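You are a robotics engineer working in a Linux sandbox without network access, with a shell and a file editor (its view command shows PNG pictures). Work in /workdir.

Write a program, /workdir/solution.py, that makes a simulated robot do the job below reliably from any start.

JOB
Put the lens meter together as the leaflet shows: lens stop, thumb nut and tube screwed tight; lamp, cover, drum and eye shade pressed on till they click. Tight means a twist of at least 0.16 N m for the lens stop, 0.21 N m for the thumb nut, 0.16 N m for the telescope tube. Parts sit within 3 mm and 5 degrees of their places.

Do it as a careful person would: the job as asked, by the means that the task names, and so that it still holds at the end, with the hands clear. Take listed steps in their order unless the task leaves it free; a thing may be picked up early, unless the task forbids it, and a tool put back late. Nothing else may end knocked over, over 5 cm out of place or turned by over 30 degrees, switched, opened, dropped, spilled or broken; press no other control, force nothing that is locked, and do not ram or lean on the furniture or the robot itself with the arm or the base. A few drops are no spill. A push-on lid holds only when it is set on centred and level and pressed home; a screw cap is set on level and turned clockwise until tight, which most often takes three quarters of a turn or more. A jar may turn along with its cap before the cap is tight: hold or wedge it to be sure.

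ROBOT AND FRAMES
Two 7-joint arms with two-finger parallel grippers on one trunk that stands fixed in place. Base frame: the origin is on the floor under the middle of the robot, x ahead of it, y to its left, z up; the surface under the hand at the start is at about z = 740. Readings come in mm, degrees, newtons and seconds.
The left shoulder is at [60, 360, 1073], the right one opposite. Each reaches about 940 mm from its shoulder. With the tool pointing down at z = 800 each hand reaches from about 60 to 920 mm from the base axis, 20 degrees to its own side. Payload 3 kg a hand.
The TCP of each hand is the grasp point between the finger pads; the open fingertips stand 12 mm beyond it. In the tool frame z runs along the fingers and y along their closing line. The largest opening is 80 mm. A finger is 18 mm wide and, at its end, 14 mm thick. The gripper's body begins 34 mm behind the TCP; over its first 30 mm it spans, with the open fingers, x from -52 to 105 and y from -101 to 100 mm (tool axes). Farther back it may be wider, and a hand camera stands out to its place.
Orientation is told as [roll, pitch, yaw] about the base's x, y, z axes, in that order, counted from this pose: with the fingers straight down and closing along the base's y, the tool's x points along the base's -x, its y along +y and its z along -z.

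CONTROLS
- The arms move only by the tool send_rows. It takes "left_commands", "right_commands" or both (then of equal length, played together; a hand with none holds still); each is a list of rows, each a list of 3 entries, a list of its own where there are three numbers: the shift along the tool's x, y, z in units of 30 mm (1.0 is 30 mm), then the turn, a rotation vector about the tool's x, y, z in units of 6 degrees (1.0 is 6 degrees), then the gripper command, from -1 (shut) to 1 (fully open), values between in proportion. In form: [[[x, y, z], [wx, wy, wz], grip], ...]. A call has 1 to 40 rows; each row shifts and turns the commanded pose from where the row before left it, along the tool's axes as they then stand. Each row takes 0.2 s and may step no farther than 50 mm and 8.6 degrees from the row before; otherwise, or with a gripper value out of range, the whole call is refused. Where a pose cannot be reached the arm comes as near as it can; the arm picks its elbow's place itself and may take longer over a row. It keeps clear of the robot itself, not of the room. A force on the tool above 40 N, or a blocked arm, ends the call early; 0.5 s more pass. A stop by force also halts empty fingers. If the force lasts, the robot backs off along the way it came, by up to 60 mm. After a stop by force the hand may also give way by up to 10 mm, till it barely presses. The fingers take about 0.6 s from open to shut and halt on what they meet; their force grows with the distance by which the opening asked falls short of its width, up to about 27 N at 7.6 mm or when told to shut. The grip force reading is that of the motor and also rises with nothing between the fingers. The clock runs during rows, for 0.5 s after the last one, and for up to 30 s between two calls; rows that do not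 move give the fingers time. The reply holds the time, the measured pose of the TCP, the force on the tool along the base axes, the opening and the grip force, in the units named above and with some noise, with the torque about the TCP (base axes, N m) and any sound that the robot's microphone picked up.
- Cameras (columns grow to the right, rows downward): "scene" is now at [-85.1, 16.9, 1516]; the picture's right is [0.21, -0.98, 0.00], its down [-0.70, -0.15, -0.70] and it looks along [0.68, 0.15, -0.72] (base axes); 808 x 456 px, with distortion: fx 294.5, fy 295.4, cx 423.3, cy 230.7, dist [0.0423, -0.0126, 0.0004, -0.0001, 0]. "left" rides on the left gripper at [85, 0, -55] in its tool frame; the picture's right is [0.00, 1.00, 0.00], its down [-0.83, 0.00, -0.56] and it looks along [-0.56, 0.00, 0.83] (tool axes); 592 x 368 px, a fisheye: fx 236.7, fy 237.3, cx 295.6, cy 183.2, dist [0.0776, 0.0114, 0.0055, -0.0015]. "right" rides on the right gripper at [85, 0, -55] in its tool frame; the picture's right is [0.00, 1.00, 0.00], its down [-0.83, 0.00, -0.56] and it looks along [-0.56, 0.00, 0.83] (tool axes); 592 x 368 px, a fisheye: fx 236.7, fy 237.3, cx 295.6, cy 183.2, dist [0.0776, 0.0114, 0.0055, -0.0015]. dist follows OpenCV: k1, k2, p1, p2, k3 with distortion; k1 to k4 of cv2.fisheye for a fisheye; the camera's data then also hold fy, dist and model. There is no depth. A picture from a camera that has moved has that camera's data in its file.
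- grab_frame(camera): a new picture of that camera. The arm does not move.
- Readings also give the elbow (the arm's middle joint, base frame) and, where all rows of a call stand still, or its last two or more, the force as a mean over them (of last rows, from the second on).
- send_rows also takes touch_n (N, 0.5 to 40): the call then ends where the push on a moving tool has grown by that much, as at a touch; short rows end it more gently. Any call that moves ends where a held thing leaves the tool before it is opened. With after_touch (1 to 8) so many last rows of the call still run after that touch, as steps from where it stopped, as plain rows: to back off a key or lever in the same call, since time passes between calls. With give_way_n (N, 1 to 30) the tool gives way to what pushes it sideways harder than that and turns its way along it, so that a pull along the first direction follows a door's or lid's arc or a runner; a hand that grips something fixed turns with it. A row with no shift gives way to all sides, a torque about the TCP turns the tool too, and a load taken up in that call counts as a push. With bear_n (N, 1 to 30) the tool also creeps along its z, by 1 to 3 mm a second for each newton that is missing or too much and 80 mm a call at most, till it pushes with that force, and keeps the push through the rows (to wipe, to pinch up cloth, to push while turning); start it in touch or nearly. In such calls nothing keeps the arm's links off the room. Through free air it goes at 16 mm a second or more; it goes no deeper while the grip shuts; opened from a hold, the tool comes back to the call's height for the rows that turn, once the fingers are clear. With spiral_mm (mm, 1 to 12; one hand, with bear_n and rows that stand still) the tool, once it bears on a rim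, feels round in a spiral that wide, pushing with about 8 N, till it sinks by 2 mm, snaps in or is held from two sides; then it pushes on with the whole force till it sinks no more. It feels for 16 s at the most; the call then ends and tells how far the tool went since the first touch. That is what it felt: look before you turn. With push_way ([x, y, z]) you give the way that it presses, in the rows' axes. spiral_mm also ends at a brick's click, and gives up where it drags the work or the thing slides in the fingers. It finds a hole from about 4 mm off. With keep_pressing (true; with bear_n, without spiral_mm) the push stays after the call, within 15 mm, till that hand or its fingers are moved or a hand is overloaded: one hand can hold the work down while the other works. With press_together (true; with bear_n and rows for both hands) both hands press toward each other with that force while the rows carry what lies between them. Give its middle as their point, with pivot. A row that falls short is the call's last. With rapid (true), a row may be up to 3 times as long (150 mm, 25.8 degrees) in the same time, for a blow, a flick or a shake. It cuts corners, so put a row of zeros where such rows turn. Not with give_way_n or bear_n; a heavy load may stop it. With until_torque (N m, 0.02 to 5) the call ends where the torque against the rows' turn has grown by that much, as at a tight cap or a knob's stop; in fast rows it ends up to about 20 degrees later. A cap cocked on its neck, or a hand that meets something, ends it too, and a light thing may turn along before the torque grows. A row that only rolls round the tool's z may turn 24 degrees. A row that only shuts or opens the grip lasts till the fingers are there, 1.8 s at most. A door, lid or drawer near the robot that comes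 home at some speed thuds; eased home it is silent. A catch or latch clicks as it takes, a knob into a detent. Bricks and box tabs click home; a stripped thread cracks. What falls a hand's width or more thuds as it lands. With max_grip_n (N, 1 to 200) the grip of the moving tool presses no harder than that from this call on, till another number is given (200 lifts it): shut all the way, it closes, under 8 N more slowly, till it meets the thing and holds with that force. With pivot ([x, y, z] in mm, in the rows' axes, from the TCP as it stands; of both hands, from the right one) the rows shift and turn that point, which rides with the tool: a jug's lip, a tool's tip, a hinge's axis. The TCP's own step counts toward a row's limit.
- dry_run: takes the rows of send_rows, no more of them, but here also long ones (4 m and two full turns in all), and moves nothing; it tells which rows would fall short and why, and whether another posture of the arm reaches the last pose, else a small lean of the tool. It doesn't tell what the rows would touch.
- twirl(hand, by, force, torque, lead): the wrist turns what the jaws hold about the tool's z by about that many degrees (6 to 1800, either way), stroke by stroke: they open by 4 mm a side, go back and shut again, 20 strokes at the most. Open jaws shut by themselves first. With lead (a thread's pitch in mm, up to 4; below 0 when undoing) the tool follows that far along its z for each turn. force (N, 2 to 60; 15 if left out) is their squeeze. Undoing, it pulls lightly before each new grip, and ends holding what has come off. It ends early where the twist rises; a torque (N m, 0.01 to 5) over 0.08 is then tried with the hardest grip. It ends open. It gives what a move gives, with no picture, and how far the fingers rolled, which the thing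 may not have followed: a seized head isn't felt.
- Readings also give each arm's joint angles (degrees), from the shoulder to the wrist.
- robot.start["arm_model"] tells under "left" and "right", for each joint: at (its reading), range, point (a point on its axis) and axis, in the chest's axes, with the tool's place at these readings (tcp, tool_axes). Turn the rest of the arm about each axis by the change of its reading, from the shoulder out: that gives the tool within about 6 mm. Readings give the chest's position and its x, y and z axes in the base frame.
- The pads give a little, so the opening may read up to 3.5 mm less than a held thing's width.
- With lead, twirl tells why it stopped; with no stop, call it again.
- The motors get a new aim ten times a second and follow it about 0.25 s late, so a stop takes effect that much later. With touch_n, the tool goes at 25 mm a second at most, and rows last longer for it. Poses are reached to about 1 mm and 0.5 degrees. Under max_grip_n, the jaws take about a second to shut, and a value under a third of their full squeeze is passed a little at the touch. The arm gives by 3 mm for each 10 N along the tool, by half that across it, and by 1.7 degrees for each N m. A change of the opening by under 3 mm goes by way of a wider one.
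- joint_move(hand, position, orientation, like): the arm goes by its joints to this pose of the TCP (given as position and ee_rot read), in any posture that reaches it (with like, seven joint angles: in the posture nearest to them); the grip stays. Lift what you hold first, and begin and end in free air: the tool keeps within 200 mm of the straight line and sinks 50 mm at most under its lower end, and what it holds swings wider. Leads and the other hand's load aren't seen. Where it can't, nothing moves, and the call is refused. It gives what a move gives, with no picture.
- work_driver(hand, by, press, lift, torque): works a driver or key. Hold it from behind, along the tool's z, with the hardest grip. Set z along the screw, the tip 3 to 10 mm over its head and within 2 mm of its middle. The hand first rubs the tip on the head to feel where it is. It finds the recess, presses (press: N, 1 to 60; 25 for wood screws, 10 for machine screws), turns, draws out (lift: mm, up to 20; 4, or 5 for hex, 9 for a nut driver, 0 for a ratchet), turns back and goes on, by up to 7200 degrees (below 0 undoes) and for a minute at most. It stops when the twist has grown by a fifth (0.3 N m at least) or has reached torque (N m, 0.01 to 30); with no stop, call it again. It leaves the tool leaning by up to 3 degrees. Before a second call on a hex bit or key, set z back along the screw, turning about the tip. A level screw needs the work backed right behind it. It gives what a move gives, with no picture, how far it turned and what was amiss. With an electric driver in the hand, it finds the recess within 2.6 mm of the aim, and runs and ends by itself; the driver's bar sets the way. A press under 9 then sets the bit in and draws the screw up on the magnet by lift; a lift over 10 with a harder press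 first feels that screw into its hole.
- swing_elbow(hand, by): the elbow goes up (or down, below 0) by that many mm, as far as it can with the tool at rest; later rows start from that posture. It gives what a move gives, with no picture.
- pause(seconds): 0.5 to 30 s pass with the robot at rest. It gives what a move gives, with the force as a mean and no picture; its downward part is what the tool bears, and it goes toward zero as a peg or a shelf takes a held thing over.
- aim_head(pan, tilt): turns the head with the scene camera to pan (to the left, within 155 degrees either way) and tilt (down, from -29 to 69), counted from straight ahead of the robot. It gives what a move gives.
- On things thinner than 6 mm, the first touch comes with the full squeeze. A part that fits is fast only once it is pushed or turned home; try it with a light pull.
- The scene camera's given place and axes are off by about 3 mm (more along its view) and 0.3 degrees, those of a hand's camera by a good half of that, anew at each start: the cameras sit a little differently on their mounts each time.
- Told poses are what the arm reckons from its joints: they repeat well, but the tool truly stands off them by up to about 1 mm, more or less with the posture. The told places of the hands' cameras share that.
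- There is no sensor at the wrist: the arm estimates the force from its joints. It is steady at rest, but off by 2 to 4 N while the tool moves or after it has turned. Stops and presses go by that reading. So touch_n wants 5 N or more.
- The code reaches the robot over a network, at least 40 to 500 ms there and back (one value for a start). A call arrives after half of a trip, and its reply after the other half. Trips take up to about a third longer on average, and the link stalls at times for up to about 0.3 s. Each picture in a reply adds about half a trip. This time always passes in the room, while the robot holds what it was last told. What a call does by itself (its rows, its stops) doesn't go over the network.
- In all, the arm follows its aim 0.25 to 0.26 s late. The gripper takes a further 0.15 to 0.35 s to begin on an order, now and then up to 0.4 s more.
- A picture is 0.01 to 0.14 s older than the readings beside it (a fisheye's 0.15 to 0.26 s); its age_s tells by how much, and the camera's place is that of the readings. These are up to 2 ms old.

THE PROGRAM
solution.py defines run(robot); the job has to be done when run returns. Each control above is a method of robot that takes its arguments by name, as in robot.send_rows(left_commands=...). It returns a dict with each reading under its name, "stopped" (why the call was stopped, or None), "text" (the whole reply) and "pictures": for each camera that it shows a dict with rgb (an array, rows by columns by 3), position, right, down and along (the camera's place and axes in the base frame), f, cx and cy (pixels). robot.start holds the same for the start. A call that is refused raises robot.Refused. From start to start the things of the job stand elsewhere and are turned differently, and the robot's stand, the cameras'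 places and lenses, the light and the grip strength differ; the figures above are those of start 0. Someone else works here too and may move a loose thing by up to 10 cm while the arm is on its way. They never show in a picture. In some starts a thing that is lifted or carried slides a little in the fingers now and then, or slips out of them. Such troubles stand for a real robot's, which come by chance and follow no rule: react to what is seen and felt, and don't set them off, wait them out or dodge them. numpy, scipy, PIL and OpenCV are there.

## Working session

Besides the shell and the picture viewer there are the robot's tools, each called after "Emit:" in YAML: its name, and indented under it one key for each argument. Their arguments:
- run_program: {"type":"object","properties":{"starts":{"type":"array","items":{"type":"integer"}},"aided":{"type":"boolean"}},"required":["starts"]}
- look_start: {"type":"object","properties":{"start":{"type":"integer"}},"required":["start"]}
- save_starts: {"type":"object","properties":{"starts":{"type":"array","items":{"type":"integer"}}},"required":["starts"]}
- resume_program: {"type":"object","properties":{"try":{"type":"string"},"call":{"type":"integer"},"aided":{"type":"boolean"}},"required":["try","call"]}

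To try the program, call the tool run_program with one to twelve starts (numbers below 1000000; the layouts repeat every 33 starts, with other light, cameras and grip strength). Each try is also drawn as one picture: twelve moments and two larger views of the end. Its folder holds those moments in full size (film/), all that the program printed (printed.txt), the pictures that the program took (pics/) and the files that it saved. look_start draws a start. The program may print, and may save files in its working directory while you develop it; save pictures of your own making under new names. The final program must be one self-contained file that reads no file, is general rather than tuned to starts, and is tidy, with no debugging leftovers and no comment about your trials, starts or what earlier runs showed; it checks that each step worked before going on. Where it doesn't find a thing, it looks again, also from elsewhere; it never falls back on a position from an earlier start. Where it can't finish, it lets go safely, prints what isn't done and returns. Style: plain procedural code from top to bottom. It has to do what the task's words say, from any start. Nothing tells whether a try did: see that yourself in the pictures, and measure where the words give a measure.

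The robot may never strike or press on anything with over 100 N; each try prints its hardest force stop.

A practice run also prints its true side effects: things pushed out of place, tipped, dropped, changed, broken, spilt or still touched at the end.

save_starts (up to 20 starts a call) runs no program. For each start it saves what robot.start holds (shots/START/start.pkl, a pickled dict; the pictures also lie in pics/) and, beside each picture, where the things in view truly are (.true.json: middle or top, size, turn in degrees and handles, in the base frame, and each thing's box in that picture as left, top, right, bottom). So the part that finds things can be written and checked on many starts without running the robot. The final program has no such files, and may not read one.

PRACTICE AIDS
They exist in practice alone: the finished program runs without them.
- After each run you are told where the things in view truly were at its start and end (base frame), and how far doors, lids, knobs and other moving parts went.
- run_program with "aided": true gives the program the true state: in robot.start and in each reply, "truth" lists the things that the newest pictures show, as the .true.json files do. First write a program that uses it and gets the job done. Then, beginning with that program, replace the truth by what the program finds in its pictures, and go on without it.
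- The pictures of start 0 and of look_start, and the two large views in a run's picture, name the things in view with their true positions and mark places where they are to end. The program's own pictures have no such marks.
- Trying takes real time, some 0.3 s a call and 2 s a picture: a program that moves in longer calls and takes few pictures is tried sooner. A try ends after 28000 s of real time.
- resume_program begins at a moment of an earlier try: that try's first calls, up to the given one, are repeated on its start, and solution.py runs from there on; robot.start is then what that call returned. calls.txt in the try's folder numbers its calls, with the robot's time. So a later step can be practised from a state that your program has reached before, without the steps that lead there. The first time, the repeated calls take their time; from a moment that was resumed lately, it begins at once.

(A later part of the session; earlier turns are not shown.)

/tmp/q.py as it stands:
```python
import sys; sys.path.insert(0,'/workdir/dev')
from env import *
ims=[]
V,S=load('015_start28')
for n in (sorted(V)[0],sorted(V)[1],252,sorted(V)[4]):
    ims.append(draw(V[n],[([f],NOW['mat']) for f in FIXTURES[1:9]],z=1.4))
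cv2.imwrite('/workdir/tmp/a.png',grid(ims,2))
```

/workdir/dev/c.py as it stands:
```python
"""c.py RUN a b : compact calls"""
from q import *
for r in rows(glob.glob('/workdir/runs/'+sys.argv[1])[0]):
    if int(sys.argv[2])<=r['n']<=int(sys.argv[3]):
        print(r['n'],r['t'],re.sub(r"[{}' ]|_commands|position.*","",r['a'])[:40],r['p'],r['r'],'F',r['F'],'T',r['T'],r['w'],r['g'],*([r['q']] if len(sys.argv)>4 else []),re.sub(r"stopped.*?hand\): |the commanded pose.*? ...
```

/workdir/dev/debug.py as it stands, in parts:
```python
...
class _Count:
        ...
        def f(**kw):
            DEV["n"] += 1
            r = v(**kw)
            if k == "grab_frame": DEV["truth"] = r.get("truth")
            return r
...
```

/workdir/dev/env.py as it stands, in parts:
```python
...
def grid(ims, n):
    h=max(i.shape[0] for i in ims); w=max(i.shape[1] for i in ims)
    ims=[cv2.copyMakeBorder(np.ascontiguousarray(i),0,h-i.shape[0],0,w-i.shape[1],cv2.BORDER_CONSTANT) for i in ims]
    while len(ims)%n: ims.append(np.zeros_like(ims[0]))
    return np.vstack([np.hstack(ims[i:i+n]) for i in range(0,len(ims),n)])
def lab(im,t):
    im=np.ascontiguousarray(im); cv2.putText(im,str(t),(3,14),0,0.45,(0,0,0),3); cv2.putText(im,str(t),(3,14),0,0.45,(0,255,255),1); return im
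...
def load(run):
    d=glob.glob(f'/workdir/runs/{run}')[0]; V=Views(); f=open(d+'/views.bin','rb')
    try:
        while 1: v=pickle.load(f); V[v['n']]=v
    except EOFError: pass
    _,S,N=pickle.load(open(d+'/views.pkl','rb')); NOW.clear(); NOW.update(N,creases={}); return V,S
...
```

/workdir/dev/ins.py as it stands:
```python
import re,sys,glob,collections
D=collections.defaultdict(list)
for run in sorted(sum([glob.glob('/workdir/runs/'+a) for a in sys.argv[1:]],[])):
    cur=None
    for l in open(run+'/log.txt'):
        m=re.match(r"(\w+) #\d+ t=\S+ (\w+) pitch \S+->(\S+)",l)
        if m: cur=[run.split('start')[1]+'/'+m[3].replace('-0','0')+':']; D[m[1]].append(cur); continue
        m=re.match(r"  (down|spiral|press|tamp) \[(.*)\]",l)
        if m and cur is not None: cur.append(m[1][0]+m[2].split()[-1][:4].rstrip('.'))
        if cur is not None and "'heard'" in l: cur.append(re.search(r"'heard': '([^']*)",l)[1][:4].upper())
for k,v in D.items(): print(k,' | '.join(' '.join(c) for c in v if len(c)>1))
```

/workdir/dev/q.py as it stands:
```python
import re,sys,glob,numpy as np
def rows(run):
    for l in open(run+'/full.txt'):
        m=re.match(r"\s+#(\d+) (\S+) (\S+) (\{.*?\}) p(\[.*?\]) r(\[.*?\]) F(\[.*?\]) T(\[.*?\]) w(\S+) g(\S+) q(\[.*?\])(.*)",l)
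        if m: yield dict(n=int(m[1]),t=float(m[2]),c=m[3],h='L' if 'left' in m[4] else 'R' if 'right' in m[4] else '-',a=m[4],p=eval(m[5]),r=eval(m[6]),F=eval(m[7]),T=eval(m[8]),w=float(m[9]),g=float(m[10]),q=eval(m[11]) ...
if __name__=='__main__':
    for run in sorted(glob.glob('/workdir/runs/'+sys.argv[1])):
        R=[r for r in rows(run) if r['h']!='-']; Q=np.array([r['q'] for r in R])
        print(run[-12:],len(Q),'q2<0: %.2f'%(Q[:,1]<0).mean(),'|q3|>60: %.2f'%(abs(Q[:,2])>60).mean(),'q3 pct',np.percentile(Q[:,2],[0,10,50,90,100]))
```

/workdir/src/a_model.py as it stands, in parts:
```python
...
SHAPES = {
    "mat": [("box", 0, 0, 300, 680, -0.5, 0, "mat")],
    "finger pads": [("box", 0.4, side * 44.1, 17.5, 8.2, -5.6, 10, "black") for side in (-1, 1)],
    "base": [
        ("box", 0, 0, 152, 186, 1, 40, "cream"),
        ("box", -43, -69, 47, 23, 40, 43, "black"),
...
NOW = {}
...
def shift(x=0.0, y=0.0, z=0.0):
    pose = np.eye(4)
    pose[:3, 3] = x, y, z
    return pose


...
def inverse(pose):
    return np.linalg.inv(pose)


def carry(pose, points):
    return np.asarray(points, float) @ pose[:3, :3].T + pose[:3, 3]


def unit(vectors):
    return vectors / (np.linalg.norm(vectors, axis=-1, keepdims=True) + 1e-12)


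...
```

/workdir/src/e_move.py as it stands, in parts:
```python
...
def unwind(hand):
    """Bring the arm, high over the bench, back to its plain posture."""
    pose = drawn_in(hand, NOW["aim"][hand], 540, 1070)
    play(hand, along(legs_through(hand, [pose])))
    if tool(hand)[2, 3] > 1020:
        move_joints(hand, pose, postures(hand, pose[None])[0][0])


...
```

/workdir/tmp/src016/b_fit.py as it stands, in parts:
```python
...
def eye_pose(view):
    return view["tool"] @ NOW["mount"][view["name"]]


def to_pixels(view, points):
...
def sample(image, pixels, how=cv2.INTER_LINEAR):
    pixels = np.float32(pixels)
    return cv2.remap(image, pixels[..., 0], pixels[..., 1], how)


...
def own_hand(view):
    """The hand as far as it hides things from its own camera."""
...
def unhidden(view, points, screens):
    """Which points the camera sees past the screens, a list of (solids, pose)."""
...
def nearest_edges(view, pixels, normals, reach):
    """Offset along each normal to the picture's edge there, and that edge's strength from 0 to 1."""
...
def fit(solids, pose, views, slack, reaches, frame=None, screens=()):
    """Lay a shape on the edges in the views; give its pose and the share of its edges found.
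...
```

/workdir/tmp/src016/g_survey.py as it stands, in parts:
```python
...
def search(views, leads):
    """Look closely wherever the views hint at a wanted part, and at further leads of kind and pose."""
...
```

Emit:
run_program:
  starts: [14,21]
  aided: true

```text
start 14: the program ran to its end; ended at 557 s after 334 calls; force stops 0; side effects: none; picture: runs/017_start14/film.png
truly, at the start (base frame, mm): meter base middle [630.0, -166.0, 823.0], turned -89.0 degrees; battery middle [498.0, -76.0, 764.0], turned 8.0 degrees; battery middle [713.0, 60.0, 764.0], turned -113.0 degrees; axis wheel middle [810.0, -45.0, 746.0], turned 166.0 degrees; marker pad middle [721.0, 198.0, 747.0], turned 78.0 degrees; lens table middle [631.0, 146.0, 749.0], turned 168.0 degrees; marker arm middle [465.0, -284.0, 750.0], turned 48.0 degrees; marker pin middle [672.0, 104.0, 753.0], turned -143.0 degrees; marker pin middle [633.0, 10.0, 753.0], turned -147.0 degrees; marker pin middle [509.0, 56.0, 753.0], turned 41.0 degrees; telescope bridge middle [547.0, -378.0, 753.0], turned -94.0 degrees; eyepiece middle [576.0, -473.0, 756.0], turned -88.0 degrees; battery cover middle [452.0, -207.0, 751.0], turned -171.0 degrees; target lamp middle [832.0, 70.0, 752.0], turned 10.0 degrees; lens stop middle [577.0, 46.0, 762.0], turned 135.0 degrees; power drum middle [453.0, -144.0, 750.0], turned -59.0 degrees
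truly, at the end (base frame, mm): meter base middle [631.0, -166.0, 823.0], turned -90.0 degrees; battery middle [498.0, -76.0, 764.0], turned 8.0 degrees; battery middle [713.0, 60.0, 764.0], turned -113.0 degrees; axis wheel middle [810.0, -45.0, 746.0], turned 166.0 degrees; marker pad middle [721.0, 198.0, 747.0], turned 78.0 degrees; lens table middle [631.0, 146.0, 749.0], turned 168.0 degrees; marker arm middle [465.0, -284.0, 750.0], turned 48.0 degrees; marker pin middle [672.0, 104.0, 753.0], turned -143.0 degrees; marker pin middle [633.0, 10.0, 753.0], turned -147.0 degrees; marker pin middle [509.0, 56.0, 753.0], turned 41.0 degrees; telescope bridge middle [664.0, -166.0, 878.0], turned -90.0 degrees; eyepiece middle [576.0, -473.0, 756.0], turned -88.0 degrees; battery cover middle [452.0, -207.0, 751.0], turned -171.0 degrees; target lamp middle [832.0, 70.0, 752.0], turned 10.0 degrees; lens stop middle [577.0, 46.0, 762.0], turned 135.0 degrees; power drum middle [453.0, -144.0, 750.0], turned -59.0 degrees
All done.

start 21: the program ran to its end; ended at 601 s after 335 calls; force stops 0; side effects: none; picture: runs/017_start21/film.png
truly, at the start (base frame, mm): meter base middle [640.0, -147.0, 823.0], turned -90.0 degrees; battery middle [861.0, -71.0, 764.0], turned 64.0 degrees; battery middle [430.0, 139.0, 764.0], turned -117.0 degrees; axis wheel middle [578.0, 28.0, 746.0], turned -158.0 degrees; marker pad middle [713.0, -20.0, 747.0], turned 32.0 degrees; lens table middle [834.0, 80.0, 749.0], turned 69.0 degrees; marker arm middle [637.0, -423.0, 750.0], turned 173.0 degrees; marker pin middle [510.0, -60.0, 753.0], turned 65.0 degrees; marker pin middle [527.0, 176.0, 753.0], turned 90.0 degrees; marker pin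 middle [671.0, -338.0, 753.0], turned 51.0 degrees; telescope bridge middle [501.0, -370.0, 753.0], turned -89.0 degrees; eyepiece middle [546.0, -272.0, 756.0], turned 150.0 degrees; battery cover middle [459.0, -122.0, 751.0], turned -17.0 degrees; target lamp middle [555.0, 98.0, 752.0], turned 53.0 degrees; lens stop middle [636.0, 155.0, 762.0], turned -95.0 degrees; power drum middle [800.0, -62.0, 750.0], turned 108.0 degrees
truly, at the end (base frame, mm): meter base middle [641.0, -146.0, 823.0], turned -90.0 degrees; battery middle [861.0, -71.0, 764.0], turned 64.0 degrees; battery middle [430.0, 139.0, 764.0], turned -117.0 degrees; axis wheel middle [578.0, 28.0, 746.0], turned -158.0 degrees; marker pad middle [713.0, -20.0, 747.0], turned 32.0 degrees; lens table middle [834.0, 80.0, 749.0], turned 69.0 degrees; marker arm middle [637.0, -423.0, 750.0], turned 173.0 degrees; marker pin middle [510.0, -60.0, 753.0], turned 65.0 degrees; marker pin middle [527.0, 176.0, 753.0], turned 90.0 degrees; marker pin middle [671.0, -338.0, 753.0], turned 51.0 degrees; telescope bridge middle [674.0, -146.0, 878.0], turned -91.0 degrees; eyepiece middle [546.0, -272.0, 756.0], turned 150.0 degrees; battery cover middle [459.0, -122.0, 751.0], turned -17.0 degrees; target lamp middle [555.0, 98.0, 752.0], turned 53.0 degrees; lens stop middle [636.0, 155.0, 762.0], turned -95.0 degrees; power drum middle [800.0, -62.0, 750.0], turned 108.0 degrees
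All done.
```

```bash
cd /workdir/runs; for s in 14 21; do sed -n '/strokes/,$p' 017_start$s/log.txt | sed "s/\[('base.*//" | tr -s ' ' | awk '/PIC.*light/{printf "%s:%s:%s ",$2,$4,$5;next}{print}' | cut -c1-420; done
```

```text
 strokes right 85 lean 0.0 cost 2.1
 base 0.69 [ 0.4 -0.05 -0.04] [-0.08 -0.21 0.05]
62:170:29.8 68:340:28.8 74:510:29.2 80:680:29.8 86:850:29.2 92:1020:28.4 98:1190:29.4 104:1360:29.8 110:1530:28.8 116:1700:29.2 122:1870:29.8 128:2040:29.2 134:2210:29.2 140:2380:28.8 146:2550:28.4 slow 21 23.1 [ 0.18 0.25 0.07 -0.16 -0.06 0.02 0.03 0.06 -0.09 -0.27 -0.19 -0.29 -0.36 0.18 0.25] [28.2 28.4 28.8 29. 29.2 29.2 29.4 29.4 29.2 29.2 28.8 28.6 28.2 28.4 28.4]
PIC 166 slow 21 
slow 21 18.3 [-0.04 0.46 0.34 0.27 0.26 0.06 0.17 -0.01 -0.1 0.08 -0.06 0.04 -0.02 0.1 0.27] [28.4 28.4 28.4 28.8 29. 29.2 29.4 29.4 29.4 29.2 29. 28.8 28.4 28.4 28.4]
PIC 186 slow 21 
PIC 191 fast 21 8 
PIC 196 fast 21 8 
PIC 201 fast 21 24 
PIC 206 fast 21 24 
PIC 211 fast 21 24 
slow 30 26.0 [0.18 0.04 0.01 0.46 0.48 0.46 0.4 0.5 0.16 0.36 0.32 0.3 0.16 0.05 0.05] [28.8 28.6 28.2 28.2 28.4 28.8 28.8 29.2 29.2 29.2 29.2 29.2 29. 28.8 28.2]
PIC 231 slow 30 
slow 30 23.5 [ 0.06 0.04 -0.08 0.2 0.28 0.32 0.36 0.24 0.12 0.1 0.1 0.06 -0.08 -0.18 -0.16] [28.8 28.8 28.4 28.2 28.4 28.6 28.8 29.2 29.2 29.2 29.2 29.2 29. 28.8 28.4]
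PIC 251 slow 30 
slow 200 42.7 [ 0.12 0.25 -0.01 -0.01 0.47 0.63 0.55 0.57 0.37 0.39 0.37 -0.04 0.23 0. 0.01] [28.8 28.4 28.2 28. 28. 28.2 28.4 28.8 28.8 29. 29.2 29.2 29. 28.8 28.4]
PIC 271 slow 200 
slow 200 44.5 [ 0.32 0.2 -0.04 -0.11 0.32 0.52 0.6 0.42 0.4 0.36 0.44 0.26 0.06 0.3 -0.12] [28.8 28.8 28.4 28. 28. 28. 28.2 28.4 28.8 29. 29.2 29.2 29. 28.8 28.6]
PIC 291 slow 200 
PIC 296 fast 200 24 
 #297 the twist at the wrist rose to the torque asked for {'fingers rolled': 17.0, 'strokes': 2}
 twirl the twist at the wrist rose to the torque asked for
PIC 300 twirl 
pressed 302 [ 701.5 -165.2 905. ] [-7.7 -1.2 8.9]
synced [ 701.5 -165.3 904.9] [ 0.6 -0.1 1.1]
opened [ 701.5 -165.3 904.9] [-1.7 -0.1 0.6]
risen [ 701.2 -165.1 950.1] [-1.5 -0.7 1.3]
elbow [-56. 35.7 70. 96.5 -34.9 73.2 21.2] [ 699.7 -360. 1059.3]
q [-105.6 31.3 112.5 130.8 -31.9 65.7 24.4]
unwound 311 [-15.5 -1.2 15.3 120.2 0.6 60.9 -0.6] 502.0
elbow [-56.2 36.1 70.4 96.5 -35.8 73.5 21.7] [ 699.7 -361.4 1058.7]
q [-105.1 31.5 112.3 130.4 -31.7 66.4 24.4]
unwound 317 [-12.3 -1.2 12.3 120.1 0.1 60.9 0. ] 514.6
elbow [-56.3 36.4 70.6 96.2 -35.5 73.5 21.6] [ 700.7 -361.3 1059.7]
q [-105.3 32. 112.4 130.7 -32.2 66.6 24.8]
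unwound 323 [-13.5 -1.1 13.5 120.1 0. 61. 0. ] 527.2
RESULT [] 0
END real 654 cpu 24 clock 557.3 calls 334 pics 44
 strokes right 85 lean 0.0 cost 2.1
 base 0.72 [ 0.09 -0.1 -0.04] [-0.22 -0.23 -0.06]
63:170:28.8 69:340:29.3 75:510:29.8 81:680:29.0 87:850:29.3 93:1020:29.8 99:1190:29.3 105:1360:29.3 111:1530:29.5 117:1700:29.0 123:1870:29.3 129:2040:29.8 135:2210:28.8 141:2380:29.0 147:2550:29.3 slow 21 20.6 [ 0.08 0.02 -0.06 -0.03 0.2 0.26 0.02 0.16 0.12 0.22 0.2 -0.02 -0.02 -0.05 0.04] [29.3 28.8 28.6 28.3 28.3 28.8 28.8 29. 29.3 29.3 29.3 29.3 29.3 29. 28.8]
PIC 167 slow 21 
slow 21 20.3 [ 0.08 0.07 -0.01 0.06 0.26 0.24 0.25 0.27 0.23 0.03 0.11 0.07 0.03 -0.07 -0.09] [29.3 29. 28.8 28.3 28.3 28.6 28.8 29. 29.3 29.3 29.3 29.3 29.3 29. 28.8]
PIC 187 slow 21 
PIC 192 fast 21 8 
PIC 197 fast 21 8 
PIC 202 fast 21 24 
PIC 207 fast 21 24 
PIC 212 fast 21 24 
slow 30 25.0 [ 0.06 0.06 -0.14 -0.04 -0.1 0.08 0.32 0.36 0.2 0.03 0.06 0.16 0.08 -0.02 -0.04] [29.3 29.3 29. 28.8 28.6 28.3 28.3 28.6 28.8 29. 29.3 29.3 29.3 29.3 29. ]
PIC 232 slow 30 
slow 30 24.0 [ 0.14 0.12 0.04 0.08 -0.12 -0.02 0.22 0.24 0.16 0.18 0.22 0.12 0.12 0.01 -0.1 ] [29.3 29.3 29. 28.8 28.6 28.3 28.3 28.3 28.8 29. 29.3 29.3 29.3 29.3 29.3]
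PIC 252 slow 30 
slow 200 41.8 [ 0.44 0.22 0.2 0.06 -0.05 0.08 0.18 0.57 0.54 0.4 0.4 0.2 0.38 0.3 0.3 ] [29. 29. 28.8 28.8 28.3 28.1 28.1 28.1 28.1 28.3 28.8 28.8 29. 29. 29. ]
PIC 272 slow 200 
slow 200 42.3 [ 0.08 0.08 0. 0.09 -0.27 -0.29 -0.35 -0.15 0.11 0.18 0.26 0.02 0.19 0.01 0.02] [29. 29. 29. 29. 28.8 28.6 28.3 28.1 28.1 28.3 28.6 28.8 29. 29. 29. ]
PIC 292 slow 200 
PIC 297 fast 200 24 
 #298 the twist at the wrist rose to the torque asked for {'fingers rolled': 29.0, 'strokes': 2}
 twirl the twist at the wrist rose to the torque asked for
PIC 301 twirl 
pressed 303 [ 711.7 -146.7 905.9] [-8.7 -1.4 7.6]
synced [ 711.7 -146.7 905.8] [-1.7 0.7 -1.1]
opened [ 711.7 -146.7 905.8] [-2.7 0.4 -0.4]
risen [ 711.1 -146.6 951.5] [-0.4 1.3 -1.3]
elbow [-55.8 35. 69.5 96.7 -34.3 72.8 21.1] [ 699.2 -360.2 1060.1]
q [-106.2 30.7 112.8 130.7 -31.1 65.7 23.6]
unwound 312 [-21.9 -1.2 21.7 120. 0.7 61.2 -0.3] 544.3
elbow [-55.5 34.5 69. 96.8 -33.9 72.4 20.5] [ 699.9 -359.3 1060.2]
q [-106.6 30.3 113.2 130.9 -30.9 65.4 23.9]
unwound 318 [-14.8 -1.2 14.8 120. 0.4 61.2 0. ] 557.3
elbow [-55.6 35.1 69.3 96.5 -34.5 72.9 20.7] [ 700.1 -359.8 1060. ]
q [-106.2 30.8 112.8 130.9 -31.4 65.6 23.7]
unwound 324 [-14.1 -1.2 14. 120.2 0.3 60.9 -0.4] 570.4
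RESULT [] 0
END real 698 cpu 25 clock 601.1 calls 335 pics 44
```

```bash
cd /workdir/dev; cat > n1.py <<'E'
from env import *
import re
ims=[]
for run in sys.argv[1:]:
    V,S=load(run); out=[]
    for l in open(f'/workdir/runs/{run}/log.txt'):
        if not l.startswith('PIC'): continue
        n=int(l.split()[1]); tag=' '.join(l.split('[')[0].split()[2:5 if 'fast' in l else 4]); v=V[n]
        if 'light' in tag and int(tag.split()[1])<1500: continue
        P=NOW['base']@shift(0,71,150.5)
        P=fit(SHAPES['nut'],P,[v],[2,2,0.01,0,0,0],(4,3,2,1.5))[0]
        t=np.radians(np.arange(0,360,2.)); d=np.c_[np.cos(t),np.sin(t),0*t]; pts=carry(P,14.6*d+[0,0,15]); px=to_pixels(v,pts); nr=to_pixels(v,carry(P,15.6*d+[0,0,15]))-px
        off,st=nearest_edges(v,px,unit(nr),3); off/=np.linalg.norm(nr,axis=1); w=st*unhidden(v,pts,[own_hand(v)])
        A=np.c_[np.cos(10*t),np.sin(10*t),np.ones_like(t),np.cos(t),np.sin(t),np.cos(2*t),np.sin(2*t)]; ww=w
        for _ in range(5):
            c=np.linalg.lstsq(A*ww[:,None],off*ww,rcond=None)[0]; ww=w/(1+((off-A@c)/0.2)**2)**0.5
        out.append(f"{tag}: {np.degrees(np.arctan2(c[1],c[0]))/10%36:.1f} ({np.hypot(*c[:2]):.2f})")
        if len(ims)<6 or 'twirl' in tag:
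            u=px.mean(0).astype(int); ims.append(lab(cv2.resize(np.uint8(v['rgb'])[u[1]-50:u[1]+50,u[0]-50:u[0]+50,::-1][::-1,::-1],None,fx=2,fy=2,interpolation=cv2.INTER_CUBIC),tag))
    print(run,' | '.join(out))
cv2.imwrite('/workdir/tmp/a.png',grid(ims[:5],5))
E
python n1.py 017_start14 017_start21
```

```text
017_start14 light 1530: 8.6 (0.08) | light 1700: 1.0 (0.06) | light 1870: 6.9 (0.10) | light 2040: 33.6 (0.06) | light 2210: 34.7 (0.03) | light 2380: 33.5 (0.04) | light 2550: 28.9 (0.02) | slow 21: 12.3 (0.03) | slow 21: 6.5 (0.02) | fast 21 8: 7.0 (0.04) | fast 21 8: 7.4 (0.05) | fast 21 24: 8.3 (0.07) | fast 21 24: 30.3 (0.08) | fast 21 24: 27.4 (0.07) | slow 30: 31.2 (0.03) | slow 30: 26.8 (0.06) | slow 200: 23.8 (0.07) | slow 200: 24.8 (0.04) | fast 200 24: 20.2 (0.07) | twirl: 18.5 (0.10)
017_start21 light 1530: 31.3 (0.08) | light 1700: 30.1 (0.11) | light 1870: 1.5 (0.09) | light 2040: 34.3 (0.00) | light 2210: 31.0 (0.07) | light 2380: 29.1 (0.07) | light 2550: 32.0 (0.00) | slow 21: 20.6 (0.01) | slow 21: 27.6 (0.04) | fast 21 8: 26.9 (0.03) | fast 21 8: 27.5 (0.02) | fast 21 24: 17.8 (0.05) | fast 21 24: 27.4 (0.03) | fast 21 24: 32.7 (0.07) | slow 30: 20.9 (0.03) | slow 30: 34.0 (0.05) | slow 200: 30.9 (0.04) | slow 200: 28.0 (0.05) | fast 200 24: 25.0 (0.02) | twirl: 28.5 (0.06)
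```

View /workdir/tmp/a.png

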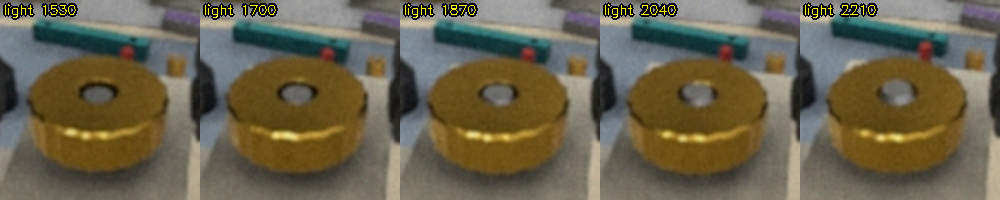

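```bash
cd /workdir/dev; cat > n1.py <<'E'
from env import *
for run in sys.argv[1:]:
    V,S=load(run); L=[];tags=[]
    t=np.radians(np.arange(-75,76,1.))
    for l in open(f'/workdir/runs/{run}/log.txt'):
        if not l.startswith('PIC'): continue
        n=int(l.split()[1]); tag=' '.join(l.split('[')[0].split()[2:5 if 'fast' in l else 4]); v=V[n]
        if 'light' in tag and int(tag.split()[1])<1800: continue
        P=NOW['base']@shift(0,71,150.5)
        P=fit(SHAPES['nut'],P,[v],[2,2,0.01,0,0,0],(4,3,2,1.5))[0]
        e=carry(inverse(P),eye_pose(v)[:3,3]); a=t+np.arctan2(e[1],e[0])+np.pi
        d=np.c_[np.cos(a),np.sin(a),0*a]; px=to_pixels(v,carry(P,14.6*d+[0,0,15])); nr=to_pixels(v,carry(P,15.6*d+[0,0,15]))-px
        off=nearest_edges(v,px,unit(nr),3)[0]/np.linalg.norm(nr,axis=1); off-=np.polyval(np.polyfit(t,off,4),t)
        b=np.log(sample(v['rgb'],to_pixels(v,carry(P,np.array([-14.8*d+[0,0,z] for z in np.arange(6.5,12.6,.5)])))).mean((0,2))); b-=np.polyval(np.polyfit(t,b,4),t)
        L.append([np.clip(off,-.3,.3),b]); tags.append(tag)
    L=np.array(L)*np.hanning(len(t)); F=L@np.exp(-1j*np.outer(t,np.arange(8,50)))
    print(abs(F).mean(0).argmax(1)+8); k=abs(F[:,1]).mean(0).argmax()
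    print(run,k+8,' | '.join(f"{g}: {-np.degrees(np.angle(f[0]))%360/(k+8):.1f} {-np.degrees(np.angle(f[1]))%360/(k+8):.1f}" for g,f in zip(tags,F[:,:,k])))
E
python n1.py 017_start14 017_start21
```

```text
[20 10]
017_start14 10 light 1870: 33.2 17.5 | light 2040: 15.6 15.9 | light 2210: 13.1 15.5 | light 2380: 13.8 10.8 | light 2550: 3.6 8.2 | slow 21: 1.6 8.8 | slow 21: 16.4 17.4 | fast 21 8: 1.6 16.9 | fast 21 8: 3.4 14.6 | fast 21 24: 6.1 16.2 | fast 21 24: 18.7 17.4 | fast 21 24: 8.7 16.6 | slow 30: 0.3 16.8 | slow 30: 26.1 15.8 | slow 200: 10.3 12.0 | slow 200: 9.5 10.9 | fast 200 24: 5.9 9.4 | twirl: 15.3 9.7
[20 10]
017_start21 10 light 1870: 20.0 10.4 | light 2040: 18.1 13.3 | light 2210: 18.5 14.5 | light 2380: 21.6 17.4 | light 2550: 24.7 14.7 | slow 21: 27.4 13.7 | slow 21: 20.8 12.2 | fast 21 8: 31.5 12.3 | fast 21 8: 21.7 12.9 | fast 21 24: 16.1 11.2 | fast 21 24: 28.5 10.6 | fast 21 24: 21.1 10.0 | slow 30: 15.9 9.3 | slow 30: 24.4 10.1 | slow 200: 16.4 19.6 | slow 200: 21.8 17.0 | fast 200 24: 0.5 20.8 | twirl: 11.3 21.7
```

```bash
cd /workdir/dev; sed -i 's/k=abs(F\[:,1\]).mean(0).argmax()/k=12/' n1.py; python n1.py 017_start14 017_start21
```

```text
[20 10]
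017_start14 20 light 1870: 10.4 2.7 | light 2040: 8.0 0.0 | light 2210: 7.2 17.4 | light 2380: 1.9 7.1 | light 2550: 15.7 17.8 | slow 21: 11.5 6.5 | slow 21: 9.4 3.1 | fast 21 8: 9.5 2.9 | fast 21 8: 12.5 3.9 | fast 21 24: 9.6 4.5 | fast 21 24: 8.7 0.9 | fast 21 24: 7.6 17.2 | slow 30: 6.3 2.4 | slow 30: 6.4 0.6 | slow 200: 1.3 13.3 | slow 200: 17.4 9.9 | fast 200 24: 1.2 8.7 | twirl: 2.6 9.7
[20 10]
017_start21 20 light 1870: 0.0 11.1 | light 2040: 13.6 3.6 | light 2210: 12.0 5.5 | light 2380: 7.7 1.4 | light 2550: 6.0 14.8 | slow 21: 5.2 13.1 | slow 21: 2.6 13.5 | fast 21 8: 3.5 11.5 | fast 21 8: 2.7 12.7 | fast 21 24: 1.9 11.8 | fast 21 24: 0.5 9.1 | fast 21 24: 1.4 11.4 | slow 30: 16.0 7.5 | slow 30: 15.2 8.0 | slow 200: 12.3 4.6 | slow 200: 11.0 4.3 | fast 200 24: 10.8 4.9 | twirl: 8.9 4.5
```

```bash
cd /workdir
cd dev; cat > sl.py <<'E'
from q import *
for run in sorted(sum([glob.glob('/workdir/runs/'+a) for a in sys.argv[1:]],[])):
    try: R=list(rows(run))
    except Exception: continue
    for a,b in zip(R,R[1:]):
        if 'left the tool' in b['s']: print(run[-12:],b['n'],a['w'],a['p'],'->',b['p'],b['a'][:24],re.search(r'row \d+',b['s'])[0] if 'row' in b['s'] else '','thud' in b['s'])
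E
python sl.py '01[3-7]*'
```

```text
/013_start28 111 32.7 [797.6, 260.7, 761.1] -> [785.5, 245.5, 855.9] {'left_commands': 21} row 9 False
/015_start28 248 32.5 [563.7, 141.0, 775.8] -> [563.3, 141.1, 927.5] {'right_commands': 17} row 9 False
s/015_start3 173 29.1 [693.8, -354.3, 754.9] -> [693.1, -354.2, 934.0] {'right_commands': 23} row 9 False
s/015_start7 134 23.5 [605.7, 64.7, 831.8] -> [606.4, 65.9, 834.7] {'left_commands': 2} row 2 False
s/016_start1 49 13.2 [527.0, 62.7, 788.3] -> [537.1, 43.3, 893.8] {'left_commands': 19} row 9 False
/016_start30 356 9.2 [714.3, 331.7, 765.9] -> [614.7, 90.9, 893.0] {'left_commands': 25} row 17 True
s/016_start8 225 13.8 [744.7, 285.7, 757.1] -> [744.5, 286.5, 931.4] {'left_commands': 36} row 9 False
s/016_start8 676 34.8 [659.2, -373.5, 755.0] -> [654.7, -164.9, 962.7] {'right_commands': 28} row 19 True
```

```bash
cd /workdir/dev; python - <<'E'
from env import *
ims=[]
for run,ks in (('016_start29',None),):
    V,S=load(run); seen=set()
    for n,tag,uv,last,items in S:
        k=tag.split()[0]
        if tag.endswith('near') and k not in seen:
            seen.add(k); rgb=np.uint8(V[n]['rgb']); size=250
            c,r=(last.min(0)+last.max(0))/2,np.ptp(last,axis=0).max()/2+10
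            z=size/2/r; M=np.array([[-z,0,size/2+z*c[0]],[0,-z,size/2+z*c[1]]]); ims.append(lab(cv2.warpAffine(rgb[...,::-1],M,(size,size),flags=cv2.INTER_CUBIC),k))
cv2.imwrite('/workdir/tmp/a.png',grid(ims,5))
E
```

```text
(no output)
```

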